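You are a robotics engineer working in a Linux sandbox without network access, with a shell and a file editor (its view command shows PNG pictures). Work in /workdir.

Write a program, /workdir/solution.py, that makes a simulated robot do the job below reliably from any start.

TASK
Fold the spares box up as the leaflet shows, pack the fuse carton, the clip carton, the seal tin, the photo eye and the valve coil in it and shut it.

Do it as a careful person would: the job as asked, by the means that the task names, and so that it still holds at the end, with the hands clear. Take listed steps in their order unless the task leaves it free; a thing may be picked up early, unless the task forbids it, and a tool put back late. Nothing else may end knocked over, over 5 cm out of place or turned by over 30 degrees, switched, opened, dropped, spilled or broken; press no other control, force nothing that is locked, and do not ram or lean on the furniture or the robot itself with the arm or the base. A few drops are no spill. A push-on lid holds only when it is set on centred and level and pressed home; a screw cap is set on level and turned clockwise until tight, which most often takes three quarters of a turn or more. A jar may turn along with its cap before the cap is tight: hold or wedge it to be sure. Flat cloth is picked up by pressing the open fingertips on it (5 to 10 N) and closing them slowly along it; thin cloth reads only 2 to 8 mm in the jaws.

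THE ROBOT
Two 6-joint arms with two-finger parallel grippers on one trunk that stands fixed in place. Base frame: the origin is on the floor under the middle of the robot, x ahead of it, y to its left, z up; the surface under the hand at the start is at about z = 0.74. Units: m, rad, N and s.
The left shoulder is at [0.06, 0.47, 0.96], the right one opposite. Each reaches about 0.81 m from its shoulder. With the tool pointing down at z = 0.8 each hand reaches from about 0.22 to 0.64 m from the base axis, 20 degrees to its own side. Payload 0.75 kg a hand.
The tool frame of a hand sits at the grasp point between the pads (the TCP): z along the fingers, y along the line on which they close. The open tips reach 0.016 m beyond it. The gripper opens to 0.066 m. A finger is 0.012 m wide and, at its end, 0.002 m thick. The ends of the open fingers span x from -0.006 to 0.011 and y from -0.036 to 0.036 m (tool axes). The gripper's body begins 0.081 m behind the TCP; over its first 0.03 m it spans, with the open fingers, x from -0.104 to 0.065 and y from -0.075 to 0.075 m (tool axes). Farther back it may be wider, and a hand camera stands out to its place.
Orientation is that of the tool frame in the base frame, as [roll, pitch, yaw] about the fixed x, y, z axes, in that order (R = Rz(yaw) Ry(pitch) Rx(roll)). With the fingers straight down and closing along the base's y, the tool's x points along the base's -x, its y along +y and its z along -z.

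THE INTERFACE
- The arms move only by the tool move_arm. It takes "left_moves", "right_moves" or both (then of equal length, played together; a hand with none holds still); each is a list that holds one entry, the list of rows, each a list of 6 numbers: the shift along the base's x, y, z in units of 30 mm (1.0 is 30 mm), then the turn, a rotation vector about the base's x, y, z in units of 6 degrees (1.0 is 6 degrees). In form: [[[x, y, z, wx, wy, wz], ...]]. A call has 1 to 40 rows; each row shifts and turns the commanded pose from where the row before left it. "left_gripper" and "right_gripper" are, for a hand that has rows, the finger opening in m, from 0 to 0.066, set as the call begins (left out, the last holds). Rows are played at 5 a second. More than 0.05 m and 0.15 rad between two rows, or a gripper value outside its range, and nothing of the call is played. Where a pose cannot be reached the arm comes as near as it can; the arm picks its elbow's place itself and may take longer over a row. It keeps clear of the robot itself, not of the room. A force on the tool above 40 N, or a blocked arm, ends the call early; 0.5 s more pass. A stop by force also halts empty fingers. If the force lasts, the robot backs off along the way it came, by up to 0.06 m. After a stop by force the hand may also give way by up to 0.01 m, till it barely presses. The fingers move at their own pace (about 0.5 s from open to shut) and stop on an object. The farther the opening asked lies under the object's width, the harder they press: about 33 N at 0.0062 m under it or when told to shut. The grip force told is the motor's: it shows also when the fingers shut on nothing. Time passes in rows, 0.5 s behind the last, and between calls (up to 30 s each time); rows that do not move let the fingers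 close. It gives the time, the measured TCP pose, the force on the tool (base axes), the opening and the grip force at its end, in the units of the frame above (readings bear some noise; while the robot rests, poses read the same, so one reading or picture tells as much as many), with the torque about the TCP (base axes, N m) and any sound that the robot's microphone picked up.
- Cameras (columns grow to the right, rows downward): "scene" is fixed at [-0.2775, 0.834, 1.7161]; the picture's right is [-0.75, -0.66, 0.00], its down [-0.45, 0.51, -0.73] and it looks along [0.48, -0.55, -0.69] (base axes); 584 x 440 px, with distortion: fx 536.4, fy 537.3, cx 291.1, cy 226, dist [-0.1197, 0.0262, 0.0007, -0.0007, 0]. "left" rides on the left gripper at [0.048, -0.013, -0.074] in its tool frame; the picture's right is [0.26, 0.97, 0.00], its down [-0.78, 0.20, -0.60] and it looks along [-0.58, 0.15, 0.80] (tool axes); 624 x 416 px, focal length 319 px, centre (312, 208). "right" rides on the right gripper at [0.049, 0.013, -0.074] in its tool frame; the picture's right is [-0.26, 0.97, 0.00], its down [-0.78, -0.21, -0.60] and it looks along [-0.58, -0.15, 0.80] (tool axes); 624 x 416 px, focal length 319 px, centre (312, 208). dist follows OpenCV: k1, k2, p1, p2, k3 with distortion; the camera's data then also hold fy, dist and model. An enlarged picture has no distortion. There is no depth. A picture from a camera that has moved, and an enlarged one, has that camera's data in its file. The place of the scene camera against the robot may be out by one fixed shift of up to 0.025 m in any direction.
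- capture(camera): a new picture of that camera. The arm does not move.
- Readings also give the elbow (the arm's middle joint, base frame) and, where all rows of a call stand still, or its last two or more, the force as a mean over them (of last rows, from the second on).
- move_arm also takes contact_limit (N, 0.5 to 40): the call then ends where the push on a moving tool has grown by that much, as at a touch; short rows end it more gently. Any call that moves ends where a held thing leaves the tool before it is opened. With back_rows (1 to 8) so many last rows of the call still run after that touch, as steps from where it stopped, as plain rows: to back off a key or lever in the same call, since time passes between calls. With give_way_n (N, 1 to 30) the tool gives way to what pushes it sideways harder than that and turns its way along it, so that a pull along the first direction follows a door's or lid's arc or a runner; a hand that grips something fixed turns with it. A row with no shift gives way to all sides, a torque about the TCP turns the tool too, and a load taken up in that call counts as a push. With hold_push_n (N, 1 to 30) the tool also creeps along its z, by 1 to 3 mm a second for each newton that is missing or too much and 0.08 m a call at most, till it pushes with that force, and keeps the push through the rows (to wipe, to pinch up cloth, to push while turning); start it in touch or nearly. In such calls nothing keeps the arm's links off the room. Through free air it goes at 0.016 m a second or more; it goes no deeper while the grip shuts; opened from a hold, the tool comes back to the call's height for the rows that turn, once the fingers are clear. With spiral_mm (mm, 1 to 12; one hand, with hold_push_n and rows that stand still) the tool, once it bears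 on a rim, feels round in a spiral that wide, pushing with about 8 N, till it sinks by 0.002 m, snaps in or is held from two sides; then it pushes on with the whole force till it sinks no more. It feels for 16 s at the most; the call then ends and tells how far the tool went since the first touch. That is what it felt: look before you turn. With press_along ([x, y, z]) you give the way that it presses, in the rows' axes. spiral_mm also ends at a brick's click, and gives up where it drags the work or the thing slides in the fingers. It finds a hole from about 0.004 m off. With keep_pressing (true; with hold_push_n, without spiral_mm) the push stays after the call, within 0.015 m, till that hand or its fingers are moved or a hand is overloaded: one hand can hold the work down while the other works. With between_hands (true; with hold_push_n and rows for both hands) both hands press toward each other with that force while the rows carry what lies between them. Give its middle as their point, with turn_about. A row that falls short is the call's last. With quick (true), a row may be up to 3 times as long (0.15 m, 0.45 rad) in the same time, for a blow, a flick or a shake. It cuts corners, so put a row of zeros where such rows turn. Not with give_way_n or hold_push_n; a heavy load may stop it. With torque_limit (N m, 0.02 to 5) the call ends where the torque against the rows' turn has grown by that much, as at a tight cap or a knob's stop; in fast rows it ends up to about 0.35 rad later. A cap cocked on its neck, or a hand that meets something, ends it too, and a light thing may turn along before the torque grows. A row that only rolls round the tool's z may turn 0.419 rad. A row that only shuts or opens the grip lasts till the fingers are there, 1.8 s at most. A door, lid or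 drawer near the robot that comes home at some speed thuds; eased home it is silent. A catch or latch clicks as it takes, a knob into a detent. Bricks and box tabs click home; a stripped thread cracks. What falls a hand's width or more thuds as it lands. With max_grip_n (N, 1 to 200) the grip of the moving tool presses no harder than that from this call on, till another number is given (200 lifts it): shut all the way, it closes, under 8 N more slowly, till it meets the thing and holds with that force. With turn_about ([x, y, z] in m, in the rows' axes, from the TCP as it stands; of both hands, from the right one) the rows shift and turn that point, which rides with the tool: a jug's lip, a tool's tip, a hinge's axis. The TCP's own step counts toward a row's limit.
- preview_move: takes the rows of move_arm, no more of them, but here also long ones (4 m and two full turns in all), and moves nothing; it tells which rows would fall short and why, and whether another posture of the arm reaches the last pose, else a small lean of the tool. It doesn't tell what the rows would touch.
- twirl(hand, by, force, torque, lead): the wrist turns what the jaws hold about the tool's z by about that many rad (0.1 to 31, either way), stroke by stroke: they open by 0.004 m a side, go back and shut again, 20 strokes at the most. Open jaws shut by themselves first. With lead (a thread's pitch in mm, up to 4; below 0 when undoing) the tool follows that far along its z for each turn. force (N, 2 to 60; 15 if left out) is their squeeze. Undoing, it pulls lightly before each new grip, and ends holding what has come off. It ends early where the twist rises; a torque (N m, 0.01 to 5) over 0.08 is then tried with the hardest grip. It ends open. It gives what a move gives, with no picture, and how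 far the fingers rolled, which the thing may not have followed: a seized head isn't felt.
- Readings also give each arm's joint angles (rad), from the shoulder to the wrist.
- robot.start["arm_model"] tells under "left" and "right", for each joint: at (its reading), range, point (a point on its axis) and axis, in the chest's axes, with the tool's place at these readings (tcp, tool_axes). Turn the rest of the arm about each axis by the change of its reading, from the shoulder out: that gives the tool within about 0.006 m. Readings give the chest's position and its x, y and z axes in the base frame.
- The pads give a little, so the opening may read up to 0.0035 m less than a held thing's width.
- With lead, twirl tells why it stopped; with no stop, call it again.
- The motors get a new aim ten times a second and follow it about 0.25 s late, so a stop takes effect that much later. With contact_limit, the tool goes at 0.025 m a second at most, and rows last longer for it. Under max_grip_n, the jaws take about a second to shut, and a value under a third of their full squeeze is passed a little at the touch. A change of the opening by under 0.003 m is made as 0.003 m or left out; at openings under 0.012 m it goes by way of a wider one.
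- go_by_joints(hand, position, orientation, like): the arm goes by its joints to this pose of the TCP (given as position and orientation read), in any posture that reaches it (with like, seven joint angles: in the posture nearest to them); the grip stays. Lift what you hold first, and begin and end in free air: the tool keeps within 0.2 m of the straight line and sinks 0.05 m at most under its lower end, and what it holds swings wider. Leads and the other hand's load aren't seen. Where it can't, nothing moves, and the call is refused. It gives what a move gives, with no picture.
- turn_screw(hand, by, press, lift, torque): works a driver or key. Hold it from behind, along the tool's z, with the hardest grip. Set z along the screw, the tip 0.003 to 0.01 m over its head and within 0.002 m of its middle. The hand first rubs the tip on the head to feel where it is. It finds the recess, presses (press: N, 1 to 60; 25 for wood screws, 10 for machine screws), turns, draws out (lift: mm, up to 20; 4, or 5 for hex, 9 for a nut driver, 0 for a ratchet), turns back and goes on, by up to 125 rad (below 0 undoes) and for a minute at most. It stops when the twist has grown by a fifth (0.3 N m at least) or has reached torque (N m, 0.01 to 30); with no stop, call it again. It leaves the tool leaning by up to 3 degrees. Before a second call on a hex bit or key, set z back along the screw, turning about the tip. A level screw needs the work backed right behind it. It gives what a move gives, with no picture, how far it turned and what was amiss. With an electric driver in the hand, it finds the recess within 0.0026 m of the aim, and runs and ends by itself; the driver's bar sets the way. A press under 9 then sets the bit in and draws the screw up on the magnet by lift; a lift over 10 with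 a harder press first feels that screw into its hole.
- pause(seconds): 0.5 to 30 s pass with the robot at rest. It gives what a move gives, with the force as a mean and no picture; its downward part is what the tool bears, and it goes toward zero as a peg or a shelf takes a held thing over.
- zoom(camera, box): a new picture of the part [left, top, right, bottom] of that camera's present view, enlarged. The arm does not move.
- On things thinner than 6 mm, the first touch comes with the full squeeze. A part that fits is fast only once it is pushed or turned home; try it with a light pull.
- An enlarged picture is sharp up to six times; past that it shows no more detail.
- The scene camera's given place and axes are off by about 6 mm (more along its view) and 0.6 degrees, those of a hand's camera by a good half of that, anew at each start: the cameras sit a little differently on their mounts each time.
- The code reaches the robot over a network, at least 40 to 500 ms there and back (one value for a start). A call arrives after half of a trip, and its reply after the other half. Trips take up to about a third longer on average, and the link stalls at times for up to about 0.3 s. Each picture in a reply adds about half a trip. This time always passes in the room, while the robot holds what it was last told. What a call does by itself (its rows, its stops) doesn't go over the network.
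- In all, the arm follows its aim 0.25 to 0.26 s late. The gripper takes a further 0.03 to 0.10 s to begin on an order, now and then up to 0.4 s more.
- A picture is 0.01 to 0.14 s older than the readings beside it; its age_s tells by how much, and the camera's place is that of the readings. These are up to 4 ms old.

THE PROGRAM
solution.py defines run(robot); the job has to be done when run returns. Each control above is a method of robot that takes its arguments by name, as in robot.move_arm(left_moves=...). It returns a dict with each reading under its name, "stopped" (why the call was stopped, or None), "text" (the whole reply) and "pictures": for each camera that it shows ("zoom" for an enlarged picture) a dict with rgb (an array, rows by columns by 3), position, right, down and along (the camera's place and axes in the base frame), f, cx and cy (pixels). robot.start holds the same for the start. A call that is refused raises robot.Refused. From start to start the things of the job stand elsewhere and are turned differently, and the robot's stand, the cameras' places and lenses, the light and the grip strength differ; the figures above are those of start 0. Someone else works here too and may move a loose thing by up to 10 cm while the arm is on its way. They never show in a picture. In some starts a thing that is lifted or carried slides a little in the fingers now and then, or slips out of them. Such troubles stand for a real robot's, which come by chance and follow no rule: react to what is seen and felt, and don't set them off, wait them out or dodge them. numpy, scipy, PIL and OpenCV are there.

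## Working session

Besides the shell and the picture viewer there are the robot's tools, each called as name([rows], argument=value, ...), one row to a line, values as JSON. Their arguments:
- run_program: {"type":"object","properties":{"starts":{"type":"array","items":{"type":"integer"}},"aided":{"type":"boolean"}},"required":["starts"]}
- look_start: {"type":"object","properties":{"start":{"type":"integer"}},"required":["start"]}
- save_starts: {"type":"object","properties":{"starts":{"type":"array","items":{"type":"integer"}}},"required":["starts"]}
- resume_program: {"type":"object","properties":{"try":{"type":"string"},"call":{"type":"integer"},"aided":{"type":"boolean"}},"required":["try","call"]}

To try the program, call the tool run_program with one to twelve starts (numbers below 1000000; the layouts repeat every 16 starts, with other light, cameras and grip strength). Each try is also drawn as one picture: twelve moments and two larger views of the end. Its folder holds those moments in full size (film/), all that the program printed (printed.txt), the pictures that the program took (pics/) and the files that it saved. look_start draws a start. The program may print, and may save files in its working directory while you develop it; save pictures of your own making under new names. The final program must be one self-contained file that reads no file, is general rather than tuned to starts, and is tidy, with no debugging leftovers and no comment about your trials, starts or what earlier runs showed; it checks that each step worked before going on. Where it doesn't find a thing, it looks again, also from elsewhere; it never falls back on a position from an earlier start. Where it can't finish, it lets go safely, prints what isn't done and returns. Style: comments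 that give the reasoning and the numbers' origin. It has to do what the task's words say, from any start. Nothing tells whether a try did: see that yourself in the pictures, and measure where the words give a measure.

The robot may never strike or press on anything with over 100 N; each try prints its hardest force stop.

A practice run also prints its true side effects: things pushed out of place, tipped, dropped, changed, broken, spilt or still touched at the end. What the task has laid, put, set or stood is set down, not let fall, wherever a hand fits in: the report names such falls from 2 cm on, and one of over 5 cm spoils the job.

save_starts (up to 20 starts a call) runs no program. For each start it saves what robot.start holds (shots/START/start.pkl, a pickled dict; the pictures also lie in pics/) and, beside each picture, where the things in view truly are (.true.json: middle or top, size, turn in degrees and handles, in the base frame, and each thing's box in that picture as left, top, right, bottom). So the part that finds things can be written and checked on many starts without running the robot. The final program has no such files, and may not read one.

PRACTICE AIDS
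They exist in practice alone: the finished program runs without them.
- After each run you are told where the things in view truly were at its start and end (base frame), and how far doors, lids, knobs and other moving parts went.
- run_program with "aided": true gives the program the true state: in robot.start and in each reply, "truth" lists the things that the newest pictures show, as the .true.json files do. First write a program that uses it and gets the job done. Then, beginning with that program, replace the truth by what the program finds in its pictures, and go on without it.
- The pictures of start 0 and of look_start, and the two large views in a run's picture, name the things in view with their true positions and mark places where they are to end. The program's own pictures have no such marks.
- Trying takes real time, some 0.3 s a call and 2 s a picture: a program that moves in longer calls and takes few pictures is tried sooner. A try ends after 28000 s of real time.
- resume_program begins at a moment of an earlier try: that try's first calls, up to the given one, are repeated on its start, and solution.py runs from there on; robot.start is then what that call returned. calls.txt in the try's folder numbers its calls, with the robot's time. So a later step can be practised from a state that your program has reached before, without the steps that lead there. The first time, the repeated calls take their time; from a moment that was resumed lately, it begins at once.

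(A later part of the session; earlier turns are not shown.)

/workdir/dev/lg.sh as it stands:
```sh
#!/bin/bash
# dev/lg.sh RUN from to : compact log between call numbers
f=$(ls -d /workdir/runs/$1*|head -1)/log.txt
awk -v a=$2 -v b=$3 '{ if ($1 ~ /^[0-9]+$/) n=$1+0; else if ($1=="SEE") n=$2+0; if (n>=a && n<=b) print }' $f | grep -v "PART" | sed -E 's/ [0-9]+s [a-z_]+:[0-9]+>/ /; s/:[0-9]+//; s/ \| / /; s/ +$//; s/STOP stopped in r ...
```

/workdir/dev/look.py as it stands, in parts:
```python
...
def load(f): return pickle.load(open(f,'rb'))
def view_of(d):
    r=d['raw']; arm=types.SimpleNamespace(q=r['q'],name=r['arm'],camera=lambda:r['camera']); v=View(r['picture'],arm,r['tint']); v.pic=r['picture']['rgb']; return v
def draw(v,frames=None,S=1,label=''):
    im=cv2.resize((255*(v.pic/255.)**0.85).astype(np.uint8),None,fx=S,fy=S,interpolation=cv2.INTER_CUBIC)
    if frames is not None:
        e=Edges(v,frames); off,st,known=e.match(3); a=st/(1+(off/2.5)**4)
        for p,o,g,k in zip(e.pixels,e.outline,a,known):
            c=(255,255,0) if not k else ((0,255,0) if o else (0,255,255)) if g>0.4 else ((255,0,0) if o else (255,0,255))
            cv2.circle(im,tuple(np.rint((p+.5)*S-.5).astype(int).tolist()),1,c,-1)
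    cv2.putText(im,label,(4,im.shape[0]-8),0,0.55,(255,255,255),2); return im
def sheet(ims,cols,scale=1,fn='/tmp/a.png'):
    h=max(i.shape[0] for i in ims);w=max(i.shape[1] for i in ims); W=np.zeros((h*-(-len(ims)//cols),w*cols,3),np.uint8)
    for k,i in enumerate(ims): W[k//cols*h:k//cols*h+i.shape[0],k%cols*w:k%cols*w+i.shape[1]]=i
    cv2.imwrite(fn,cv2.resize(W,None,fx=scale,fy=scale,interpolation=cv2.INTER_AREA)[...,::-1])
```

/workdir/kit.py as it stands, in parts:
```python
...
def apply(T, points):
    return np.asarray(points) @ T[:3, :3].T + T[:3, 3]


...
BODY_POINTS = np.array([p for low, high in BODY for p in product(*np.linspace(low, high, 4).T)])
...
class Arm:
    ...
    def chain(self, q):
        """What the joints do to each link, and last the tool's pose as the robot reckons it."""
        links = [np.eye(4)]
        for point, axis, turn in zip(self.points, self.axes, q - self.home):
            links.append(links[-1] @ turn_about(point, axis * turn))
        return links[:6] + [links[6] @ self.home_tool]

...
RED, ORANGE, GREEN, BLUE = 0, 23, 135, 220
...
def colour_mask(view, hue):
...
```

```bash
cd /workdir; dev/lg.sh 070_start9 158 226 170; grep -n "TROUBLE" runs/070_start9/log.txt | head
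```

```text
158 move_part r [181,-319,7,161,-288,7] e1.1 w37/0 F[6,0,-4]
159 move_part r [181,-320,83,161,-288,83] e0.6 w37/0 F[-1,0,-4]
160 move_part r [188,-331,83,153,-276,83] e0.5 w66/0 F[2,0,-3]
CKPT 2 call 162
===== 2 fold up the far side
163 withdraw r [189,-332,104,153,-276,104] e1.4 w66/0 F[8,0,-2]
164 travel l [147,467,104,111,523,103] e0.8 w66/0 F[-4,1,2]
165 travel l [-19,45,48] e34.5 w0/25 F[-2,6,5]
166 press l [-19,44,49] e35.0 w0/26 F[-3,6,4]
167 press l [-19,44,49] e35.0 w0/26 F[-2,6,5]
168 press l [-19,44,49] e35.0 w0/26 F[-2,5,4]
169 press l [-18,44,49] e45.9 w0/25 F[-3,6,6]
170 bear_down l [-20,44,48] e44.7 w0/26 F[-2,6,3]
171 bear_down l [-19,43,48] e45.3 w0/26 F[-2,5,2]
172 drag l [-19,43,48] e59.8 w0/25 F[-2,4,3]
173 drag l [-19,44,48] e65.2 w0/26 F[-1,6,2]
174 drag l [-19,44,48] e65.2 w0/26 F[-2,6,2]
175 drag l [-19,43,49] e65.7 w0/26 F[-2,6,3]
176 drag l [-19,43,49] e65.7 w0/26 F[0,4,2]
177 bear_down l [-19,43,48] e65.0 w0/25 F[-1,3,3]
178 bear_down l [-19,43,48] e65.0 w0/26 F[-2,5,3]
179 travel r [49,-181,190,65,-244,185] e87.6 w66/0 F[2,1,-2]
180 travel r [-23,-156,227,43,-152,220] e2.8 w66/0 F[-5,-4,-2]
  SEE 182 ok [331.2 -58.5  -3. ] err [ 0.8 -0.5 -0.1]
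183 drag l [-20,43,48] e91.0 w0/26 F[-1,2,4]
184 drag l [-20,43,48] e98.1 w0/26 F[0,3,4]
185 drag l [-20,43,48] e98.1 w0/25 F[0,2,3]
186 drag l [-20,43,48] e98.1 w0/26 F[-1,4,3]
187 drag l [-20,43,48] e98.1 w0/26 F[-1,2,4]
188 bear_down l [-19,42,48] e98.5 w0/26 F[0,4,3]
189 bear_down l [-19,42,48] e98.5 w0/26 F[-1,3,4]
190 travel r [-23,-157,224,43,-153,217] e3.2 w66/0 F[-4,-4,0]
  SEE 192 ok [329.3 -59.   -2.8] err [-1.1 -1.1  0.1]
193 drag l [-18,43,48] e129.0 w0/26 F[1,-1,4]
194 drag l [-24,66,42] e129.1 w0/26 F[4,-6,1]
195 drag l [-26,66,41] e130.4 w0/26 F[5,-7,4]
196 drag l [-33,70,38] e133.8 w0/26 F[5,-7,2]
197 drag l [-47,80,35] e142.0 w0/25 F[4,-6,1]
198 bear_down l [-78,101,28] e166.4 w0/25 F[2,-5,-4]
199 bear_down l [-95,122,28] e181.1 w0/25 F[2,-5,-4]
200 travel r [-25,-156,224,41,-153,217] e2.4 w66/0 F[-3,-4,-1]
  SEE 202 NONE [257.9  20.6  -2.8] err [-72.5  78.6   0.1]
  SEE 202 ok [330.6 -57.6  -2.9] err [0.2 0.4 0. ]
203 withdraw l [-61,101,133] e175.0 w0/25 F[2,-6,-2]
204 withdraw r [-98,-144,229,-32,-147,221] e3.1 w66/0 F[4,4,1]
205 travel l [-110,88,55] e114.4 w0/26 F[0,0,2]
206 press l [-97,90,31] e97.6 w0/26 F[-1,3,2]
207 press l [-96,90,31] e97.5 w0/26 F[-1,3,3]
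208 press l [-96,90,31] e97.5 w0/26 F[-2,3,3]
209 press l [-96,90,31] e99.9 w0/26 F[-1,3,3]
210 bear_down l [-97,88,32] e100.0 w0/26 F[1,-2,1]
211 bear_down l [-97,89,32] e100.6 w0/26 F[1,-3,1]
212 drag l [-97,89,32] e122.0 w0/26 F[2,-3,1]
213 drag l [-97,89,32] e122.0 w0/25 F[1,-2,1]
214 drag l [-97,89,32] e122.0 w0/26 F[1,-2,0]
215 drag l [-98,89,31] e122.4 w0/26 F[1,-2,1]
216 bear_down l [-98,89,31] e122.4 w0/26 F[2,-2,0]
217 bear_down l [-98,89,31] e122.4 w0/26 F[1,-1,2]
218 travel r [-27,-156,224,38,-152,217] e3.6 w66/0 F[-4,-4,-2]
  SEE 220 ok [329.1 -58.4  -2.8] err [-1.3 -0.4  0.1]
221 withdraw l [-97,91,31] e147.7 w0/26 F[-1,3,2]
222 travel l [-47,98,36] e67.7 w0/26 F[0,-2,0]
223 press l [-48,98,35] e67.9 w0/26 F[1,-1,0]
224 press l [-48,98,35] e67.9 w0/26 F[1,-1,1]
225 press l [-64,119,47] e96.0 w0/26 F[2,-4,-3]
226 press l [-130,145,70] e169.8 w0/26 F[0,-5,-3]
214:  TROUBLE ('the box does not come into place',) ['fold_flat:1409', 'until:1278', 'step:1398', 'set_up:1269']
```

```bash
cd /workdir; dev/lg.sh 070_start1 312 336 170; dev/lg.sh 070_start3 318 325 170;  dev/lg.sh 070_start3 383 388 170
```

```text
  SEE 313 ok [411.1 -41.1  -4.1] err [ 1.2  0.7 -0.2] near side 88(89) near front ear 0(-23) near back ear 0(-22) far front ear 0(-10) far back ear 0(-10)
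CKPT 4 call 313
===== 4 turn in the near back ear
314 withdraw l [20,135,114] e19.0 w0/15 F[6,-3,-3] B=(409,-42,742,-4,0)
315 travel r [21,-96,98] e82.6 w0/15 F[-3,-4,1]
316 travel r [21,-99,6] e10.4 w0/15 F[-4,-3,3]
317 press r [29,-95,14] e3.5 w0/15 F[-1,-1,-3]
318 press r [26,-95,15] e1.5 w0/15 F[6,3,-3]
319 press r [22,-98,3] e4.4 w0/15 F[-4,-5,28]
320 drag r [1,-70,2] e3.1 w0/15 F[2,-6,16] ns=88 B=(394,-13,742,-5,0)
321 drag r [-32,-34,3] e1.9 w0/15 F[1,-6,14] B=(367,25,742,-7,0)
322 drag r [-38,-25,3] e1.4 w0/15 F[2,-6,13] B=(363,34,742,-7,0)
323 bear_down r [-38,-25,3] e1.4 w0/15 F[1,2,17] B=(362,34,742,-7,0)
324 travel l [64,143,116] e11.1 w0/15 F[6,-3,-3]
325 travel l [-20,77,228,-81,96,242] e89.9 w66/0 F[-5,4,-3]
  SEE 327 ok [362.7  33.8  -7.2] err [-0.7 -0.9 -0.1] near front ear 0(-23) near back ear 0(-22) far front ear 0(-10) far back ear 0(-10)
328 drag r [2,-102,3] e8.0 w0/15 F[7,3,8] B=(346,30,742,-9,0)
329 drag r [2,-102,3] e8.2 w0/15 F[0,-3,6] B=(346,31,742,-9,0)
330 drag r [2,-101,3] e8.0 w0/15 F[0,-3,6]
331 drag r [2,-100,3] e7.5 w0/15 F[-1,-2,16] B=(346,32,742,-9,0)
332 bear_down r [2,-100,3] e7.5 w0/16 F[3,5,22]
333 travel l [7,141,209,-58,142,221] e31.2 w66/0 F[-6,4,-2]
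  SEE 335 ok [346.4  32.3  -8.5] err [-0.8 -0.3 -0.3] near front ear 0(-23) near back ear 0(-22) far front ear 0(-10) far back ear 0(-10)
336 travel l [-136,137,70,-96,136,67] e19.4 w40/0 F[-4,4,2]
318 pinch r [87,-54,3,153,-54,0] e2.3 w66/0 F[-4,-3,4]
319 pinch r [83,-55,2,148,-55,-1] e1.1 w66/0 F[6,1,3]
320 pinch r [83,-56,3,149,-55,0] e0.8 w66/0 F[9,4,20]
321 pinch r [86,-57,3,149,-56,0] e2.5 w63/10 F[9,2,20] B=(376,-27,741,-4,0)
322 pinch r [90,-60,3,141,-60,1] e3.9 w50/0 F[-5,-4,1] fs=1 B=(370,-26,742,-7,0)  STOP 2 (left hand): the force on the tool passed its limit a
323 pinch l [-24,15,4] e130.9 w0/0 F[-1,9,7] B=(360,-44,741,-7,0)
324 pinch r [92,-49,9,137,-49,10] e6.8 w46/0 F[2,1,-4] fs=0
325 pinch r [87,-49,21,152,-49,24] e8.6 w66/0 F[9,9,-2] B=(360,-45,741,-7,0)
  SEE 383 ok [362.3 -43.1  -8.7] err [ 1.2 -1.3 -0.1] far side 87(87) far front ear 0(-11) far back ear 0(-11)
CKPT 3 call 383
===== 3 fold up the near side
384 travel l [38,240,110] e203.5 w0/0 F[6,-3,-3] B=(361,-41,742,-9,0)
385 travel l [44,167,17] e110.8 w0/0 F[-3,2,2]
386 press l [-14,95,5] e40.9 w0/0 F[4,-3,-2] fs=86 B=(343,-67,742,-7,0)
387 press l [-7,53,21] e19.8 w0/0 F[-2,4,3]
388 press l [9,55,19] e8.2 w0/0 F[-4,4,2]
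```

```bash
cd /workdir; dev/lg.sh 070_start1 266 312 170 | grep " l \[\|SEE" | cut -c1-140; cat > /tmp/t.py <<'E'
import sys,pickle,glob; sys.path.insert(0,'/workdir')
import numpy as np, kit
from kit import *
np.set_printoptions(linewidth=200,suppress=True,precision=3)
for c in sorted(glob.glob('/workdir/runs/070_start1/c*.ckpt'),key=lambda s:int(s.split('/c')[-1][:-5]))[:22]:
    b,d=pickle.load(open(c,'rb'))
    print(c[-10:],b.left.bias,b.right.bias)
b,d=pickle.load(open('/workdir/runs/070_start9/c182.ckpt','rb')); a=b.left
T=a.chain(a.q)[-1]; P=apply(T,BODY_POINTS); print(T.round(2),P[P[:,0].argsort()[:6]], BODY_POINTS[P[:,0].argsort()[:6]])
E
python /tmp/t.py
```

```text
  SEE 267 ok [370.7 -34.8  -4.9] err [ 0.2 -0.5 -0.1] far side 87(86) far front ear 0(-10) far back ear 0(-10)
268 travel l [10,134,119] e126.3 w0/15 F[2,-2,1] B=(369,-35,742,-5,0)
269 travel l [12,58,28] e14.4 w0/16 F[-3,5,3]
270 press l [12,74,9] e12.5 w0/16 F[1,-2,2]
271 press l [10,71,9] e10.1 w0/15 F[2,-1,0]
272 press l [13,65,14] e4.0 w0/16 F[-3,3,3]
273 press l [11,64,4] e2.0 w0/15 F[-5,6,24] B=(370,-35,741,-5,0)
274 drag l [37,59,4] e6.8 w0/15 F[-11,6,19] B=(395,-43,741,-6,0)
275 drag l [45,59,4] e7.4 w0/15 F[-9,3,19] B=(403,-44,741,-6,0)
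276 drag l [46,58,5] e7.5 w0/15 F[-10,1,20]
277 drag l [47,59,5] e6.8 w0/15 F[-7,-3,18]
278 drag l [47,60,4] e6.0 w0/15 F[-5,-5,17] B=(404,-43,741,-6,0)
279 bear_down l [47,59,5] e6.1 w0/15 F[-2,2,17]
  SEE 282 ok [405.  -43.2  -5.6] err [-0.1 -0.6  0.1] far front ear 0(-10) far back ear 0(-10)
  SEE 305 ok [407.9 -44.   -5.5] err [ 1.  -1.5 -0.3] near side 12(12) far front ear 0(-10) far back ear 0(-10)
/c197.ckpt [ 0.004 -0.005  0.007 -0.075 -0.023  0.085] [ 0.003 -0.002  0.007 -0.001 -0.031  0.004]
/c219.ckpt [ 0.004 -0.005  0.007 -0.075 -0.023  0.085] [ 0.004 -0.009  0.001 -0.007 -0.03   0.008]
/c228.ckpt [ 0.004 -0.005  0.007 -0.075 -0.023  0.085] [ 0.003 -0.007 -0.002 -0.002 -0.03   0.007]
/c247.ckpt [ 0.006  0.005  0.019 -0.009 -0.033  0.02 ] [ 0.003 -0.004  0.005 -0.004 -0.03   0.003]
/c259.ckpt [ 0.005  0.054 -0.034 -0.03  -0.012  0.04 ] [ 0.003 -0.004  0.005 -0.001 -0.03   0.002]
/c267.ckpt [ 0.005  0.054 -0.034 -0.03  -0.012  0.04 ] [ 0.004  0.001 -0.012 -0.    -0.023  0.006]
/c282.ckpt [ 0.015  0.069  0.039  0.482 -0.059 -0.49 ] [ 0.005 -0.007  0.007 -0.002 -0.033  0.009]
/c305.ckpt [ 0.015  0.069  0.039  0.482 -0.059 -0.49 ] [ 0.005  0.008  0.012 -0.006 -0.03   0.008]
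/c313.ckpt [ 0.015  0.069  0.039  0.482 -0.059 -0.49 ] [ 0.003  0.01   0.008 -0.008 -0.035  0.01 ]
/c327.ckpt [-0.011  0.05   0.094  0.17  -0.076 -0.215] [ 0.004 -0.001 -0.009  0.008 -0.012  0.   ]
/c335.ckpt [-0.024  0.041  0.094  0.089 -0.096 -0.125] [ 0.004  0.021  0.004  0.004 -0.008 -0.   ]
/c351.ckpt [-0.024  0.022  0.111  0.05  -0.144 -0.065] [ 0.004  0.021  0.004  0.004 -0.008 -0.   ]
/c365.ckpt [-0.021  0.008  0.104  0.045 -0.14  -0.058] [ 0.004  0.021  0.004  0.004 -0.008 -0.   ]
/c378.ckpt [-0.034  0.105  0.014  0.355  0.036 -0.419] [ 0.008 -0.007  0.012  0.002 -0.031  0.008]
/c400.ckpt [-0.019  0.086  0.02   0.039 -0.074 -0.06 ] [ 0.007 -0.001  0.01  -0.005 -0.031  0.011]
/c409.ckpt [ 0.002  0.075 -0.016  0.017 -0.037 -0.038] [ 0.01  -0.001  0.01  -0.001 -0.028  0.014]
/c420.ckpt [ 0.002  0.075 -0.016  0.017 -0.037 -0.038] [ 0.01   0.006  0.013 -0.003 -0.032  0.014]
/c436.ckpt [ 0.002  0.075 -0.016  0.017 -0.037 -0.038] [ 0.012  0.005  0.004 -0.006 -0.029  0.014]
/c448.ckpt [-0.003  0.086 -0.001  0.027 -0.02  -0.053] [ 0.008 -0.004  0.009 -0.001 -0.029  0.009]
/c475.ckpt [-0.003  0.086 -0.001  0.027 -0.02  -0.053] [ 0.006 -0.001  0.024 -0.011 -0.036 -0.003]
/c490.ckpt [-0.003  0.086 -0.001  0.027 -0.02  -0.053] [ 0.007 -0.024  0.031 -0.007 -0.032 -0.01 ]
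/c498.ckpt [-0.003  0.106  0.012  0.022 -0.018 -0.051] [ 0.002 -0.008  0.008 -0.001 -0.013 -0.004]
[[  0.89  -0.05   0.45 303.05]
 [  0.11  -0.94  -0.32 -13.33]
 [  0.44   0.34  -0.83  63.41]
 [  0.     0.     0.     1.  ]] [[140.306  -7.148 140.612]
 [141.214  10.413 134.349]
 [142.122  27.975 128.086]
 [143.031  45.536 121.824]
 [147.864 -12.483 126.748]
 [148.772   5.079 120.486]] [[-110.      28.    -140.   ]
 [-110.       9.333 -140.   ]
 [-110.      -9.333 -140.   ]
 [-110.     -28.    -140.   ]
 [-110.      28.    -123.333]
 [-110.       9.333 -123.333]]
```

```bash
cd /workdir; awk '$1+0>=61 || /PART|TROUBLE|=====/' runs/070_start4/log.txt | sed -E 's/ [0-9]+s / /; s/:[0-9]+//g' | grep -v "find_part>\|views>" | sed -n 2,60p | cut -c1-150
```

```text
61 park>travel | l [77,-386,250,49,-326,250] e6.3 w66/0 F[5,-2,0]   
===== 1 clear the work area
  PART 64 fuse carton [ 301. -328.]  err [ 0.8 -0.4] yaw -1
  PART 64 seal tin [ 336. -480.]  err [ 2.6 -0.3] yaw -25
  PART 64 photo eye [ 374. -327.]  err [ 0.7 -3.9] yaw 1
  PART 67 fuse carton [ 301. -328.]  err [ 0.5 -0.4] yaw -1
  PART 67 seal tin [ 336. -480.]  err [ 2.3 -0.3] yaw 65
  PART 67 photo eye [ 374. -327.]  err [ 0.4 -4.2] yaw 1
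  PART 70 clip carton [601. 203.]  err [ 1.7 -0.4] yaw -0
  PART 70 valve coil [386. 306.]  err [-5.4  2.5] yaw -2
  PART 73 seal tin [ 335. -480.]  err [ 1.9 -0.1] yaw -29
  PART 73 photo eye [ 373. -327.]  err [ 0.1 -4.3] yaw 2
74 pick_up>travel | r [-274,329,103,-255,267,105] e31.1 w66/0 F[1,0,2]   
75 pick_up>travel | r [-271,330,74,-252,267,73] e2.1 w66/0 F[-4,-1,0]   
  PART 77 fuse carton [ 300. -328.]  err [ 0.2 -0.2] yaw 0
78 move_part>pick_up | r [-275,329,34,-255,266,34] e4.6 w66/0 F[0,0,2]   
79 move_part>pick_up | r [-268,328,33,-250,265,33] e1.8 w66/0 F[-2,-2,1]   
80 move_part>pick_up | r [-271,328,32,-252,265,32] e1.1 w66/0 F[1,0,0]   
81 move_part>pick_up | r [-272,328,9,-253,265,8] e1.8 w66/0 F[1,0,2]   
82 move_part>pick_up | r [-269,327,8,-249,264,8] e1.7 w66/0 F[-2,-1,2]   
83 move_part>pick_up | r [-270,329,8,-251,265,9] e1.0 w66/0 F[4,2,-4]   
84 move_part>pick_up | r [-265,314,9,-255,281,9] e2.0 w35/10 F[3,2,0]   
85 put_aside>move_part | r [-264,313,49,-254,280,49] e1.9 w35/10 F[0,0,-4]   
86 put_aside>move_part | r [-242,344,46,-247,379,46] e73.6 w35/11 F[-4,-1,0]   
87 put_aside>move_part | r [-214,447,46,-217,412,46] e3.5 w35/11 F[-5,0,0]   
88 put_aside>move_part | r [-214,446,46,-217,412,46] e3.6 w35/11 F[-3,0,0]   
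89 put_aside>move_part | r [-213,448,49,-216,413,49] e1.2 w35/11 F[1,0,-5]   
90 put_aside>move_part | r [-214,449,17,-217,414,17] e2.5 w35/11 F[1,0,2]   
91 put_aside>move_part | r [-212,448,18,-215,414,18] e0.5 w35/11 F[0,1,-5]   
92 put_aside>move_part | r [-212,449,9,-216,414,9] e1.4 w35/10 F[-2,-1,10]   
93 put_aside>move_part | r [-212,449,9,-215,414,9] e1.0 w35/11 F[-7,-1,8]   
94 put_aside>move_part | r [-211,449,9,-214,414,8] e1.5 w35/11 F[0,-1,16]   
95 put_aside>move_part | r [-211,449,9,-214,414,8] e1.5 w35/11 F[1,0,10]   
96 put_aside>move_part | r [-211,453,9,-214,410,8] e1.5 w43/0 F[0,0,0]   
97 put_aside>move_part | r [-210,451,82,-214,408,82] e2.0 w43/0 F[0,0,-4]   
98 put_aside>move_part | r [-209,462,83,-215,396,83] e2.7 w66/0 F[3,-1,-3]   
  PART 100 fuse carton [ 399. -431.]  err [ 0.  -0.2] yaw 1
  PART 100 seal tin [ 334. -480.]  err [ 0.5 -0.1] yaw -26
  PART 100 photo eye [ 373. -327.]  err [-0.6 -4.8] yaw 0
  PART 103 fuse carton [ 400. -431.]  err [ 1.  -0.7] yaw 2
  PART 103 seal tin [ 335. -480.]  err [ 2.1 -0.8] yaw 76
  PART 103 photo eye [ 373. -327.]  err [ 0.2 -4.7] yaw 2
104 pick_up>travel | r [-166,347,71,-220,308,71] e2.5 w66/0 F[-4,-2,0]   
  PART 106 photo eye [ 373. -327.]  err [-0.3 -4.2] yaw 0
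107 move_part>pick_up | r [-171,346,32,-223,305,32] e2.7 w66/0 F[1,0,3]   
108 move_part>pick_up | r [-168,346,32,-220,306,32] e1.3 w66/0 F[-3,-1,1]   
109 move_part>pick_up | r [-170,348,9,-221,307,9] e2.0 w66/0 F[0,0,2]   
110 move_part>pick_up | r [-168,346,8,-220,305,9] e1.0 w66/0 F[-4,-1,2]   
111 move_part>pick_up | r [-182,333,9,-205,315,9] e2.4 w29/12 F[-2,0,2]   
112 put_aside>move_part | r [-182,336,48,-205,318,48] e1.4 w29/12 F[-1,-1,-5]   
113 put_aside>move_part | r [-137,481,44,-140,452,45] e3.9 w29/12 F[-5,-1,0]   
114 put_aside>move_part | r [-135,482,47,-138,453,47] e1.4 w29/12 F[1,0,-4]   
115 put_aside>move_part | r [-136,481,18,-138,452,18] e0.9 w29/12 F[0,0,2]   
116 put_aside>move_part | r [-134,481,8,-136,452,8] e1.6 w29/11 F[-5,0,2]   
117 put_aside>move_part | r [-134,482,9,-137,453,9] e1.6 w29/12 F[6,1,-2]   
118 put_aside>move_part | r [-135,483,9,-138,454,9] e1.5 w29/12 F[2,0,7]   
119 put_aside>move_part | r [-135,483,9,-138,453,9] e1.2 w29/11 F[-2,0,6]   
120 put_aside>move_part | r [-135,487,9,-138,450,9] e1.5 w37/0 F[0,-1,1]   
121 put_aside>move_part | r [-134,483,80,-137,446,81] e3.4 w37/0 F[1,0,-4]   
```

```bash
cd /workdir; for s in 7 15; do echo == $s; sed -n '/===== 13/,$p' runs/070_start$s/log.txt | sed -E 's/ [0-9]+s / /; s/:[0-9]+//g' | head -34 | cut -c1-150; done
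```

```text
== 7
===== 13 pack the fuse carton
694 look_about>withdraw | l [0,166,99] e9.4 w0/21 F[4,-5,-2] flap=74  
695 views>travel | r [178,-209,196,189,-274,190] e4.1 w66/0 F[-7,-3,-1]   
  PART 697 fuse carton [ 678. -224.]  err [-0.4  0.7] yaw 1
698 look_about>withdraw | l [4,211,103] e3.5 w0/21 F[5,-5,-2]   
699 views>travel | r [-87,-400,242,-84,-465,236] e6.7 w66/0 F[5,0,0]   
  PART 701 fuse carton [ 681. -220.]  err [3.5 4.4] yaw -1
  PART 701 seal tin [ 401. -368.]  err [2.1 2.1] yaw -73
702 pick_up>travel | r [252,-211,52,277,-271,52] e7.0 w66/0 F[-6,-3,3]   
  PART 704 fuse carton [ 677. -224.]  err [-0.5  0.9] yaw 0
705 move_part>pick_up | r [273,-204,24,298,-265,23] e2.0 w66/0 F[-7,-4,3]   
706 move_part>pick_up | r [272,-203,22,297,-263,22] e3.5 w66/0 F[8,4,-3]   
707 move_part>pick_up | r [270,-202,21,296,-262,21] e4.8 w66/0 F[9,4,-4]   
708 move_part>pick_up | r [275,-203,26,300,-264,26] e2.1 w66/0 F[1,1,-3]   
709 move_part>pick_up | r [288,-199,9,313,-260,9] e4.7 w66/0 F[-8,-3,3]   
710 move_part>pick_up | r [286,-197,6,311,-257,6] e1.6 w66/0 F[1,1,2]   
711 move_part>pick_up | r [285,-198,4,311,-258,5] e1.0 w66/0 F[-8,-3,2]   
712 move_part>pick_up | r [292,-211,5,306,-243,5] e0.8 w35/10 F[-3,0,2]   
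713 put_aside>move_part | r [290,-213,38,304,-246,38] e7.8 w35/10 F[7,3,-4]   
714 put_aside>move_part | r [88,-365,50,118,-383,49] e5.2 w35/10 F[5,1,-4]   
715 put_aside>move_part | r [90,-367,45,121,-385,45] e1.8 w35/10 F[1,0,2]   
716 put_aside>move_part | r [90,-366,45,120,-384,45] e1.8 w35/10 F[0,1,2]   
717 put_aside>move_part | r [93,-364,46,123,-382,46] e2.2 w35/10 F[-3,1,1]   
718 put_aside>move_part | r [90,-367,16,121,-385,16] e2.3 w35/10 F[-4,-1,3]   
719 put_aside>move_part | r [92,-366,16,123,-384,16] e1.1 w35/9 F[-4,0,2]   
720 put_aside>move_part | r [93,-365,5,124,-383,5] e1.9 w35/10 F[-4,0,5]   
721 put_aside>move_part | r [92,-365,5,122,-383,5] e0.5 w35/10 F[5,1,-4]   
722 put_aside>move_part | r [87,-363,5,125,-385,5] e0.7 w43/0 F[4,0,-4]   
723 put_aside>move_part | r [66,-398,66,103,-420,65] e3.0 w43/0 F[4,0,-5]   
724 put_aside>move_part | r [56,-392,66,113,-425,66] e3.2 w66/0 F[6,0,-4]   
727 views>travel | r [16,-339,218,24,-403,208] e9.3 w66/0 F[1,0,-4]   
  PART 729 fuse carton [ 484. -369.]  err [-0.7  0.8] yaw -0
730 pick_up>travel | r [136,-383,72,79,-350,71] e3.5 w66/0 F[-4,-2,0]   
733 views>travel | r [16,-345,217,21,-410,208] e2.2 w66/0 F[6,2,0]   
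== 15
===== 13 pack the fuse carton
689 look_about>withdraw | l [1,165,102] e6.4 w0/24 F[4,-3,-2]   
690 views>travel | r [-112,-425,209,-113,-491,203] e9.9 w66/0 F[5,0,2]   
  PART 692 fuse carton [ 359. -466.]  err [ 7.3 -1.9] yaw 1
  PART 692 seal tin [ 434. -416.]  err [8.3 0.9] yaw 51
  PART 692 photo eye [ 357. -370.]  err [ 9.6 -2. ] yaw -3
693 make_room>withdraw | l [8,208,106] e2.9 w0/23 F[4,-4,-2]   
694 pick_up>travel | r [-11,-492,79,-43,-434,82] e8.4 w66/0 F[-4,0,1]   
697 views>travel | r [-108,-433,209,-110,-499,204] e7.2 w66/0 F[2,0,-2]   
  PART 699 fuse carton [ 359. -466.]  err [ 7.  -1.6] yaw 2
  PART 699 seal tin [ 434. -416.]  err [8.  1.2] yaw -35
  PART 699 photo eye [ 358. -369.]  err [10.2 -0.7] yaw 1
700 views>travel | r [-11,-101,229,54,-101,222] e24.6 w66/0 F[-6,-6,-3]   
  SEE 702 ok [372.    0.8   1.1] err [-0.3 -0.  -0.1] wall top 94(81) inner wall 94(98) near front ear 85(90) far front ear 85(90)
703 pick_up>travel | r [5,-411,127,-58,-392,125] e83.1 w66/0 F[5,1,-1]   
704 pick_up>travel | r [-14,-490,76,-46,-432,77] e9.8 w66/0 F[-5,-1,0]   
707 views>travel | r [-110,-433,207,-111,-499,201] e8.6 w66/0 F[1,1,-3]   
  PART 709 fuse carton [ 359. -466.]  err [ 7.4 -2. ] yaw 2
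  PART 709 seal tin [ 434. -416.]  err [8.3 0.7] yaw -83
  PART 709 photo eye [ 358. -370.]  err [ 9.7 -1.9] yaw -2
710 views>travel | r [-14,-99,230,52,-99,223] e21.3 w66/0 F[-6,-6,-3]   
  SEE 712 ok [372.6   0.6   1.1] err [ 0.3 -0.2 -0.1] wall top 94(81) inner wall 94(98) near front ear 85(90) far front ear 85(90)
713 pick_up>travel | r [9,-411,128,-54,-392,126] e84.5 w66/0 F[5,1,0]   
714 pick_up>travel | r [-12,-490,78,-45,-433,79] e8.8 w66/0 F[-4,0,1]   
717 views>travel | r [-108,-434,207,-110,-500,202] e9.2 w66/0 F[1,0,-3]   
  PART 719 fuse carton [ 359. -466.]  err [ 7.3 -2.1] yaw 2
  PART 719 seal tin [ 434. -417.]  err [8.2 0.5] yaw 2
  PART 719 photo eye [ 358. -370.]  err [10.2 -1.5] yaw 1
720 views>travel | r [-15,-97,226,51,-97,219] e19.1 w66/0 F[-6,-6,-2]   
  SEE 722 ok [371.9   0.4   1.1] err [-0.5 -0.5 -0.1] wall top 94(81) inner wall 94(98) near front ear 85(90) far front ear 85(90)
723 pick_up>travel | r [8,-412,127,-55,-393,125] e82.7 w66/0 F[6,2,-1]   
724 pick_up>travel | r [-13,-491,77,-45,-434,78] e9.3 w66/0 F[-5,0,-1]   
727 views>travel | r [-108,-433,206,-110,-499,201] e9.4 w66/0 F[1,-1,-3]   
  PART 729 fuse carton [ 358. -466.]  err [ 6.3 -2. ] yaw 2
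```

```bash
cd /workdir; cat dev/v.py dev/parts.py; ls runs/070_start15/data | sed -n '/^69[0-9]/p'; ls runs/070_start7/data | sed -n '/^73[0-9]/p'; sed -n '/^121 /,$p' runs/070_start4/log.txt | grep "PART\|pick_up.*travel\|TROUB" | cut -c1-130 | head -30
```

```text
"""show saved views (with optional mask of hue): python dev/v.py RUN n1,n2 [hue] """
import sys; sys.path.insert(0,'/workdir')
from dev.look import *
ims=[]
for n in sys.argv[2].split(','):
    d=load(glob.glob('runs/%s*/data/%03d_view.pkl'%(sys.argv[1],int(n)))[0]); v=view_of(d); ims.append(draw(v,label=n))
    if len(sys.argv)>3:
        m=colour_mask(v,eval(sys.argv[3])); im=ims[-1]//2; im[m]=(0,255,255); ims.append(im)
sheet(ims,2 if len(ims)<5 else 3,1 if len(ims)<5 else .8)
"""fit errors of every part in saved views: python dev/parts.py RUN"""
import sys; sys.path.insert(0,'/workdir')
from dev.look import *
import collections
R=collections.defaultdict(list)
for f in sorted(sum([glob.glob('runs/%s*/data/*view.pkl'%r) for r in sys.argv[1:]],[])):
    d=load(f)
    if d['step']=='find the blank': continue
    v=view_of(d)
    for p in PARTS:
        t=d['truth'].get(p.name)
        if not t or t['tilt']>5: continue
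        T=on_table(*(1000*np.array(t['centre'][:2])+d['gauge'][:2]),np.radians(t['yaw'])); P=apply(inverse(v.camera)@T,corners(p.size)); u=v.project(P)
        if (u<3).any() or (u>v.size-3).any(): continue
        m=cv2.morphologyEx(colour_mask(v,p.hue).astype(np.uint8),cv2.MORPH_CLOSE,np.ones((3,3))); hull=cv2.convexHull(u.astype(np.float32))
        k=np.zeros_like(m); cv2.fillConvexPoly(k,hull.astype(np.int32),1); n,lab=cv2.connectedComponents(m); ids=np.bincount(lab[k>0],minlength=2)[1:]
        if ids.max()==0: continue
        pts=np.argwhere(lab==1+ids.argmax())[:,::-1].astype(float); sup=(pts@AROUND.T).max(0)+.5; px=P[:,2].mean()/v.f
        def mis(x): return ((v.project(apply(inverse(v.camera)@on_table(*x[:3]),corners(p.size)/p.size*x[3:]))@AROUND.T).max(0)-sup)*px
        x0=np.r_[T[:2,3],np.radians(t['yaw'])]; a=least_squares(lambda x:mis(np.r_[x,p.size]),x0,x_scale=(1,1,.05)); b=least_squares(mis,np.r_[a.x,p.size],x_scale=(1,1,.05,1,1,1))
        ra,rb=np.sqrt(np.mean(a.fun**2)),np.sqrt(np.mean(b.fun**2))
        if rb<1.2: R[p.name].append(np.r_[px,ra,rb,b.x[3:],apply(inverse(T),np.r_[a.x[:2],0])[:2],measure_part(v,p) is not None])
for n,r in R.items(): r=np.array(r); print(n,len(r),'px,rms,rms free,size,offset,found: median',np.median(r,0).round(1),'found',r[:,-1].mean().round(2),'max rms',r[:,1].max().round(1))
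692_view.pkl
696_view.pkl
699_view.pkl
732_view.pkl
735_view.pkl
738_box.pkl
738_view.pkl
  PART 124 fuse carton [ 400. -431.]  err [ 0.7 -0.3] yaw 1
  PART 124 seal tin [ 334. -480.]  err [ 1.2 -0.2] yaw -15
  PART 124 photo eye [ 483. -432.]  err [-2.8 -2.3] yaw -0
129 253s pick_up:1734>travel:1053 | l [110,-262,71,55,-225,71] e3.3 w66/0 F[-4,1,1]   
  PART 131 valve coil [386. 306.]  err [-5.5  3. ] yaw 1
  PART 150 valve coil [402. 371.]  err [4.8 0.4] yaw 1
  PART 154 valve coil [401. 370.]  err [ 3.5 -0.2] yaw 2
155 302s pick_up:1734>travel:1053 | l [209,-28,59,219,-93,59] e12.1 w66/0 F[-9,6,1]   
  PART 160 clip carton [599. 203.]  err [ 0.2 -0.1] yaw -0
  PART 163 valve coil [399. 370.]  err [ 2.  -0.4] yaw 1
164 324s pick_up:1734>travel:1053 | l [208,-33,59,218,-97,60] e12.3 w66/0 F[-8,5,2]   
  PART 169 clip carton [599. 204.]  err [0.  0.7] yaw 1
  PART 172 valve coil [401. 370.]  err [ 3.3 -0.5] yaw 2
173 345s pick_up:1734>travel:1053 | l [207,-30,60,217,-95,61] e11.0 w66/0 F[-7,4,2]   
  PART 178 clip carton [599. 204.]  err [-0.   1.1] yaw 1
  PART 181 valve coil [401. 370.]  err [ 3.7 -0.8] yaw 2
182 366s pick_up:1734>travel:1053 | l [207,-31,59,216,-96,60] e12.2 w66/0 F[-9,4,1]   
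  PART 187 clip carton [598. 204.]  err [-0.8  0.2] yaw 1
  PART 190 valve coil [401. 370.]  err [ 4.1 -0.1] yaw 2
191 387s pick_up:1734>travel:1053 | l [204,-32,57,213,-97,58] e14.7 w66/0 F[-8,5,1]   
  PART 197 clip carton [599. 203.]  err [0. 0.] yaw 1
  TROUBLE ('it springs back',) ['clear_work_area:1813', 'until:1284']
```

```bash
cd /workdir; cat dev/look.py; cat > /tmp/t.py <<'E'
import sys; sys.path.insert(0,'/workdir')
from dev.look import *
ims=[]
for r,n,h in (('070_start15',696,RED),('070_start7',732,RED),('070_start4',157,BLUE)):
    d=load('/workdir/runs/%s/data/%03d_view.pkl'%(r,n)); v=view_of(d); ims.append(draw(v,label=str(n)))
    m=colour_mask(v,h); im=ims[-1]//2; im[m]=(0,255,255); ims.append(im)
sheet(ims,2,.8)
E
python /tmp/t.py
```

```text
"""offline helpers for saved views"""
import sys,glob,pickle,types; sys.path.insert(0,'/workdir')
import numpy as np, kit
from kit import *
np.set_printoptions(linewidth=220,suppress=True,legacy='1.25')
def load(f): return pickle.load(open(f,'rb'))
def view_of(d):
    r=d['raw']; arm=types.SimpleNamespace(q=r['q'],name=r['arm'],camera=lambda:r['camera']); v=View(r['picture'],arm,r['tint']); v.pic=r['picture']['rgb']; return v
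def draw(v,frames=None,S=1,label=''):
    im=cv2.resize((255*(v.pic/255.)**0.85).astype(np.uint8),None,fx=S,fy=S,interpolation=cv2.INTER_CUBIC)
    if frames is not None:
        e=Edges(v,frames); off,st,known=e.match(3); a=st/(1+(off/2.5)**4)
        for p,o,g,k in zip(e.pixels,e.outline,a,known):
            c=(255,255,0) if not k else ((0,255,0) if o else (0,255,255)) if g>0.4 else ((255,0,0) if o else (255,0,255))
            cv2.circle(im,tuple(np.rint((p+.5)*S-.5).astype(int).tolist()),1,c,-1)
    cv2.putText(im,label,(4,im.shape[0]-8),0,0.55,(255,255,255),2); return im
def sheet(ims,cols,scale=1,fn='/tmp/a.png'):
    h=max(i.shape[0] for i in ims);w=max(i.shape[1] for i in ims); W=np.zeros((h*-(-len(ims)//cols),w*cols,3),np.uint8)
    for k,i in enumerate(ims): W[k//cols*h:k//cols*h+i.shape[0],k%cols*w:k%cols*w+i.shape[1]]=i
    cv2.imwrite(fn,cv2.resize(W,None,fx=scale,fy=scale,interpolation=cv2.INTER_AREA)[...,::-1])
```

View /tmp/a.png

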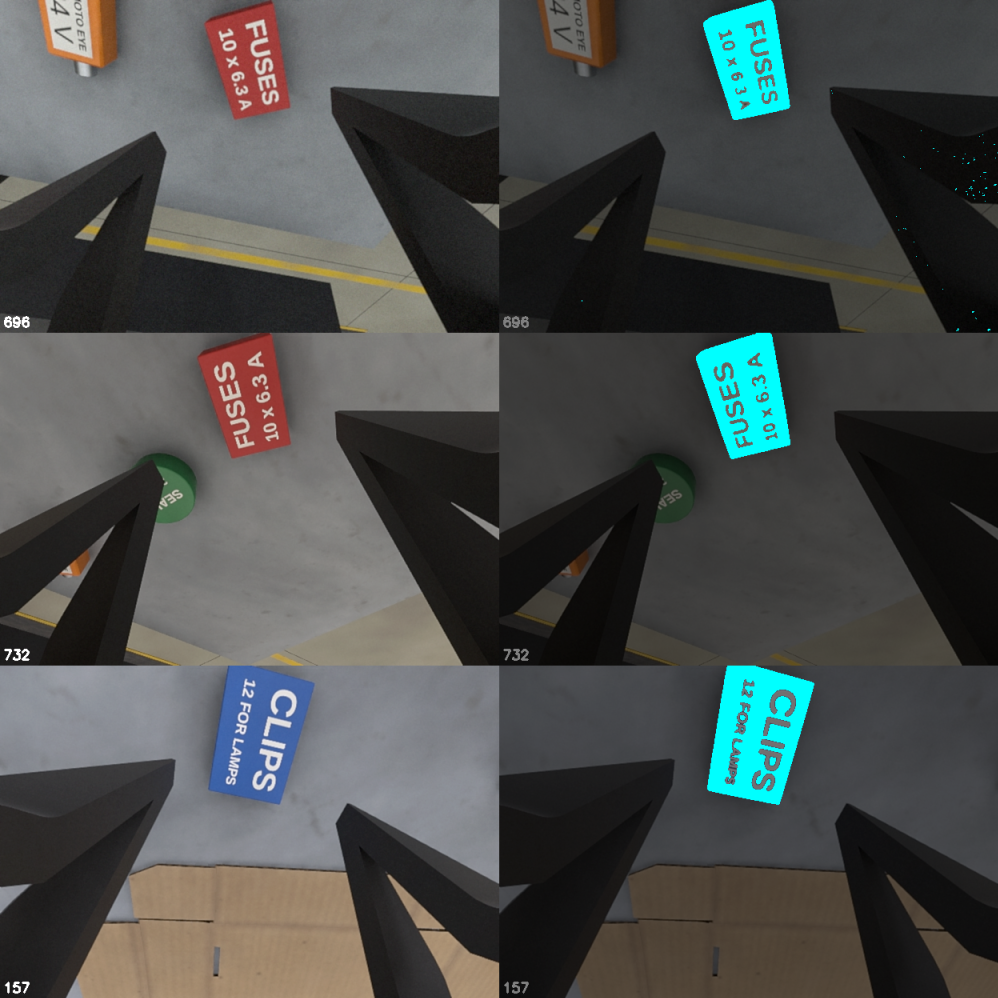

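```bash
cd /workdir; grep "PART" runs/070_start10/log.txt | head -8 | cut -c1-100; sed -n '/===== 13/,$p' runs/070_start10/log.txt | sed -E 's/ [0-9]+s / /; s/:[0-9]+//g' | head -40 | cut -c1-150
```

```text
  PART 63 fuse carton [ 655. -274.]  err [3.6 1.8] yaw 2
  PART 63 seal tin [ 657. -132.]  err [3.2 2.5] yaw 77
  PART 63 photo eye [ 446. -246.]  err [-3.4  3.4] yaw 1
  PART 66 fuse carton [ 654. -275.]  err [2.8 1. ] yaw 1
  PART 66 seal tin [ 657. -133.]  err [3.4 2. ] yaw -58
  PART 66 photo eye [ 446. -246.]  err [-3.  3.] yaw -1
  PART 69 clip carton [359. 507.]  err [-0.3 -0.2] yaw 0
  PART 69 valve coil [514. 443.]  err [3.  0.3] yaw -0
===== 13 pack the fuse carton
701 look_about>withdraw | l [6,158,109] e5.9 w0/24 F[5,-5,-3]   
702 views>travel | r [174,-256,219,180,-321,212] e7.6 w66/0 F[-8,-4,-2]   
  PART 704 fuse carton [ 651. -276.]  err [ 0.5 -0.2] yaw -0
  PART 704 seal tin [ 655. -134.]  err [1.  0.8] yaw 82
705 make_room>withdraw | l [9,207,104] e1.9 w0/23 F[5,-5,-2]   
706 pick_up>travel | r [217,-295,68,277,-272,81] e9.8 w66/0 F[-10,-4,0]   
709 views>travel | r [171,-266,211,175,-331,203] e4.4 w66/0 F[4,1,-2]   
  PART 711 fuse carton [ 651. -275.]  err [-0.3  0.6] yaw 0
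  PART 711 seal tin [ 655. -134.]  err [0.5 1. ] yaw 37
712 views>travel | r [-31,-83,236,34,-85,228] e9.8 w66/0 F[-6,-7,-3]   
  SEE 714 ok [375.3   0.3   2.3] err [-0.2  1.5  0. ] wall top 93(80) inner wall 94(99) near front ear 85(90) far front ear 85(90)
715 pick_up>travel | r [221,-299,69,280,-276,84] e6.0 w66/0 F[-10,-2,0]   
  PART 717 fuse carton [ 651. -276.]  err [-0.5 -0.2] yaw -0
718 move_part>pick_up | r [227,-300,29,287,-278,45] e3.0 w66/0 F[-9,-2,1]   
719 move_part>pick_up | r [227,-300,26,287,-279,43] e0.2 w66/0 F[11,3,-2]   
720 move_part>pick_up | r [238,-296,5,297,-274,23] e5.5 w66/0 F[-10,-4,2]   
721 move_part>pick_up | r [233,-296,0,293,-275,17] e3.1 w66/0 F[13,5,-2]   
722 move_part>pick_up | r [230,-299,0,290,-277,16] e4.4 w66/0 F[5,1,-3]   
723 move_part>pick_up | r [238,-299,7,297,-278,24] e6.1 w66/0 F[1,0,-2]   
724 move_part>pick_up | r [271,-289,20] e11.9 w0/11 F[-4,-2,-1]   
  TROUBLE ('the fuse carton was not between the fingers',) ['until', 'step', 'move_part', 'pick_up']
725 let_go>relax | l [8,207,107] e0.9 w0/24 F[3,-4,0]   
726 pack>let_go | l [4,204,145] e1.7 w0/24 F[5,-4,-1]   
727 let_go>relax | r [272,-289,20] e0.8 w0/11 F[3,0,-2]   
728 pack>let_go | r [259,-294,54] e5.5 w0/11 F[10,3,-2]   
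729 let_go>withdraw | r [260,-294,101] e4.8 w0/11 F[11,4,-2]   
730 views>travel | r [262,-291,109] e3.6 w0/11 F[-9,-3,0]   
731 views>travel | r [-31,-128,216,34,-132,211] e9.6 w66/0 F[-5,-5,-2]   
  SEE 733 ok [375.3  -0.    2.2] err [-0.2  1.2 -0.1] wall top 94(80) inner wall 95(99) near front ear 85(90) far front ear 85(90)
734 views>travel | r [183,-267,220,188,-332,214] e13.2 w66/0 F[-9,-4,-3]   
  PART 736 fuse carton [ 673. -267.]  err [0.1 0.4] yaw -0
  PART 736 seal tin [ 654. -134.]  err [0.2 1. ] yaw 33
737 views>travel | r [-97,-403,243,-96,-468,236] e1.7 w66/0 F[4,0,2]   
  PART 739 fuse carton [ 676. -266.]  err [2.8 1.4] yaw 1
  PART 739 photo eye [ 399. -370.]  err [4.4 0.7] yaw -2
740 views>travel | r [-93,-461,240,-57,-515,231] e4.4 w66/0 F[-3,1,-2]   
  PART 742 fuse carton [ 679. -263.]  err [6.4 4.1] yaw -1
  PART 742 seal tin [ 660. -129.]  err [6.5 6.1] yaw -7
  PART 742 photo eye [ 401. -369.]  err [5.7 1.8] yaw -0
```

```bash
cd /workdir; sed -n '/===== 8/,$p' runs/070_start1/log.txt | grep "SEE\|STOP\|TROUB" | sed -E 's/ [0-9]+s / /; s/:[0-9]+//g; s/STOP stopped in row/STOP/' | cut -c1-160 | head -24
```

```text
  SEE 448 ok [384.5 -17.9  -4.7] err [-0.5 -0.1 -0.2] 
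469 fold_front>pinch | r [3,-141,6,3,-180,33] e11.2 w47/0 F[-3,-3,1] wt=0 iw=11 B=(382,-17,741,-4,0)  STOP 2 (right hand): the held thing left the tool; the com
470 fold_front>pinch | l [16,52,5] e7.2 w0/0 F[4,-3,2] B=(386,-23,741,-5,0)  STOP 3 (left hand): the force on the tool passed its limit a
  SEE 475 ok [387.5 -22.   -4.7] err [ 1.1 -0.6 -0.3] front wall 0(-0) wall top 4(0) inner wall 6(11)
  SEE 490 NONE [387.5 -22.   -4.7] err [ -2.4 -49.4   0.5] front wall 52(33) wall top 5(1) inner wall 5(13)
  SEE 490 ok [390.1  27.7  -5.3] err [ 0.2  0.3 -0.2] front wall 33(33) wall top 5(1) inner wall 8(13)
491 set_up>drag | l [16,7,5] e40.4 w0/0 F[-1,2,3] B=(392,24,741,-5,0)  STOP 4 (left hand): the force on the tool passed its limit a
493 set_up>drag | l [22,-8,5] e36.9 w0/0 F[2,-2,0] fw=32 B=(397,9,741,-5,0)  STOP 3 (left hand): the force on the tool passed its limit a
  SEE 498 ok [397.8   9.   -4.6] err [-0.1 -0.2 -0.1] wall top 5(1) inner wall 9(13)
499 set_up>drag | l [13,9,5] e34.4 w0/0 F[-2,2,3] B=(397,8,741,-5,0)  STOP 5 (left hand): the force on the tool passed its limit a
  SEE 504 ok [398.5   8.7  -4.7] err [ 0.6 -0.3 -0. ] wall top 5(1) inner wall 9(13)
505 set_up>drag | l [13,9,5] e35.3 w0/0 F[0,0,3] B=(397,7,741,-5,0)  STOP 5 (left hand): the force on the tool passed its limit a
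  SEE 510 ok [396.9  10.9  -4.8] err [ 1.   0.9 -0.1] wall top 5(1) inner wall 9(13)
511 set_up>drag | l [12,9,5] e36.7 w0/0 F[-2,4,5] B=(395,9,741,-5,0)  STOP 5 (left hand): the force on the tool passed its limit a
  SEE 516 ok [396.9  10.1  -4.9] err [ 0.9  0.2 -0.2] wall top 5(1) inner wall 9(13)
517 set_up>drag | l [12,8,5] e34.5 w0/0 F[-1,2,3] B=(396,8,741,-5,0)  STOP 5 (left hand): the force on the tool passed its limit a
  SEE 522 ok [396.9   8.9  -4.7] err [ 0.3  0.5 -0.2] wall top 5(1) inner wall 9(13)
  SEE 536 ok [396.5   9.1  -4.7] err [ 0.6 -0.4 -0.2] front wall 50(51) wall top 7(1) inner wall 7(13) near front ear 86(90) far front ear 88(91)
537 set_up>drag | l [12,9,5] e34.3 w0/0 F[-4,4,10] fw=50 B=(395,8,741,-5,0)  STOP 5 (left hand): the force on the tool passed its limit a
  SEE 542 ok [396.5   8.5  -4.8] err [ 0.6 -0.5 -0.1] wall top 7(1) inner wall 7(13) near front ear 86(90) far front ear 88(91)
543 set_up>drag | l [12,9,5] e32.5 w0/0 F[-4,5,11] B=(396,6,741,-5,0)  STOP 5 (left hand): the force on the tool passed its limit a
  SEE 548 ok [397.3   6.3  -4.9] err [ 0.4 -0.7 -0.3] wall top 8(1) inner wall 7(13) near front ear 86(90) far front ear 87(91)
549 set_up>drag | l [12,10,5] e31.9 w0/0 F[-2,2,3] B=(396,5,741,-5,0)  STOP 5 (left hand): the force on the tool passed its limit a
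  SEE 554 ok [397.9   5.7  -5. ] err [ 1.  -0.3 -0.3] wall top 7(1) inner wall 7(13) near front ear 86(90) far front ear 87(91)
```

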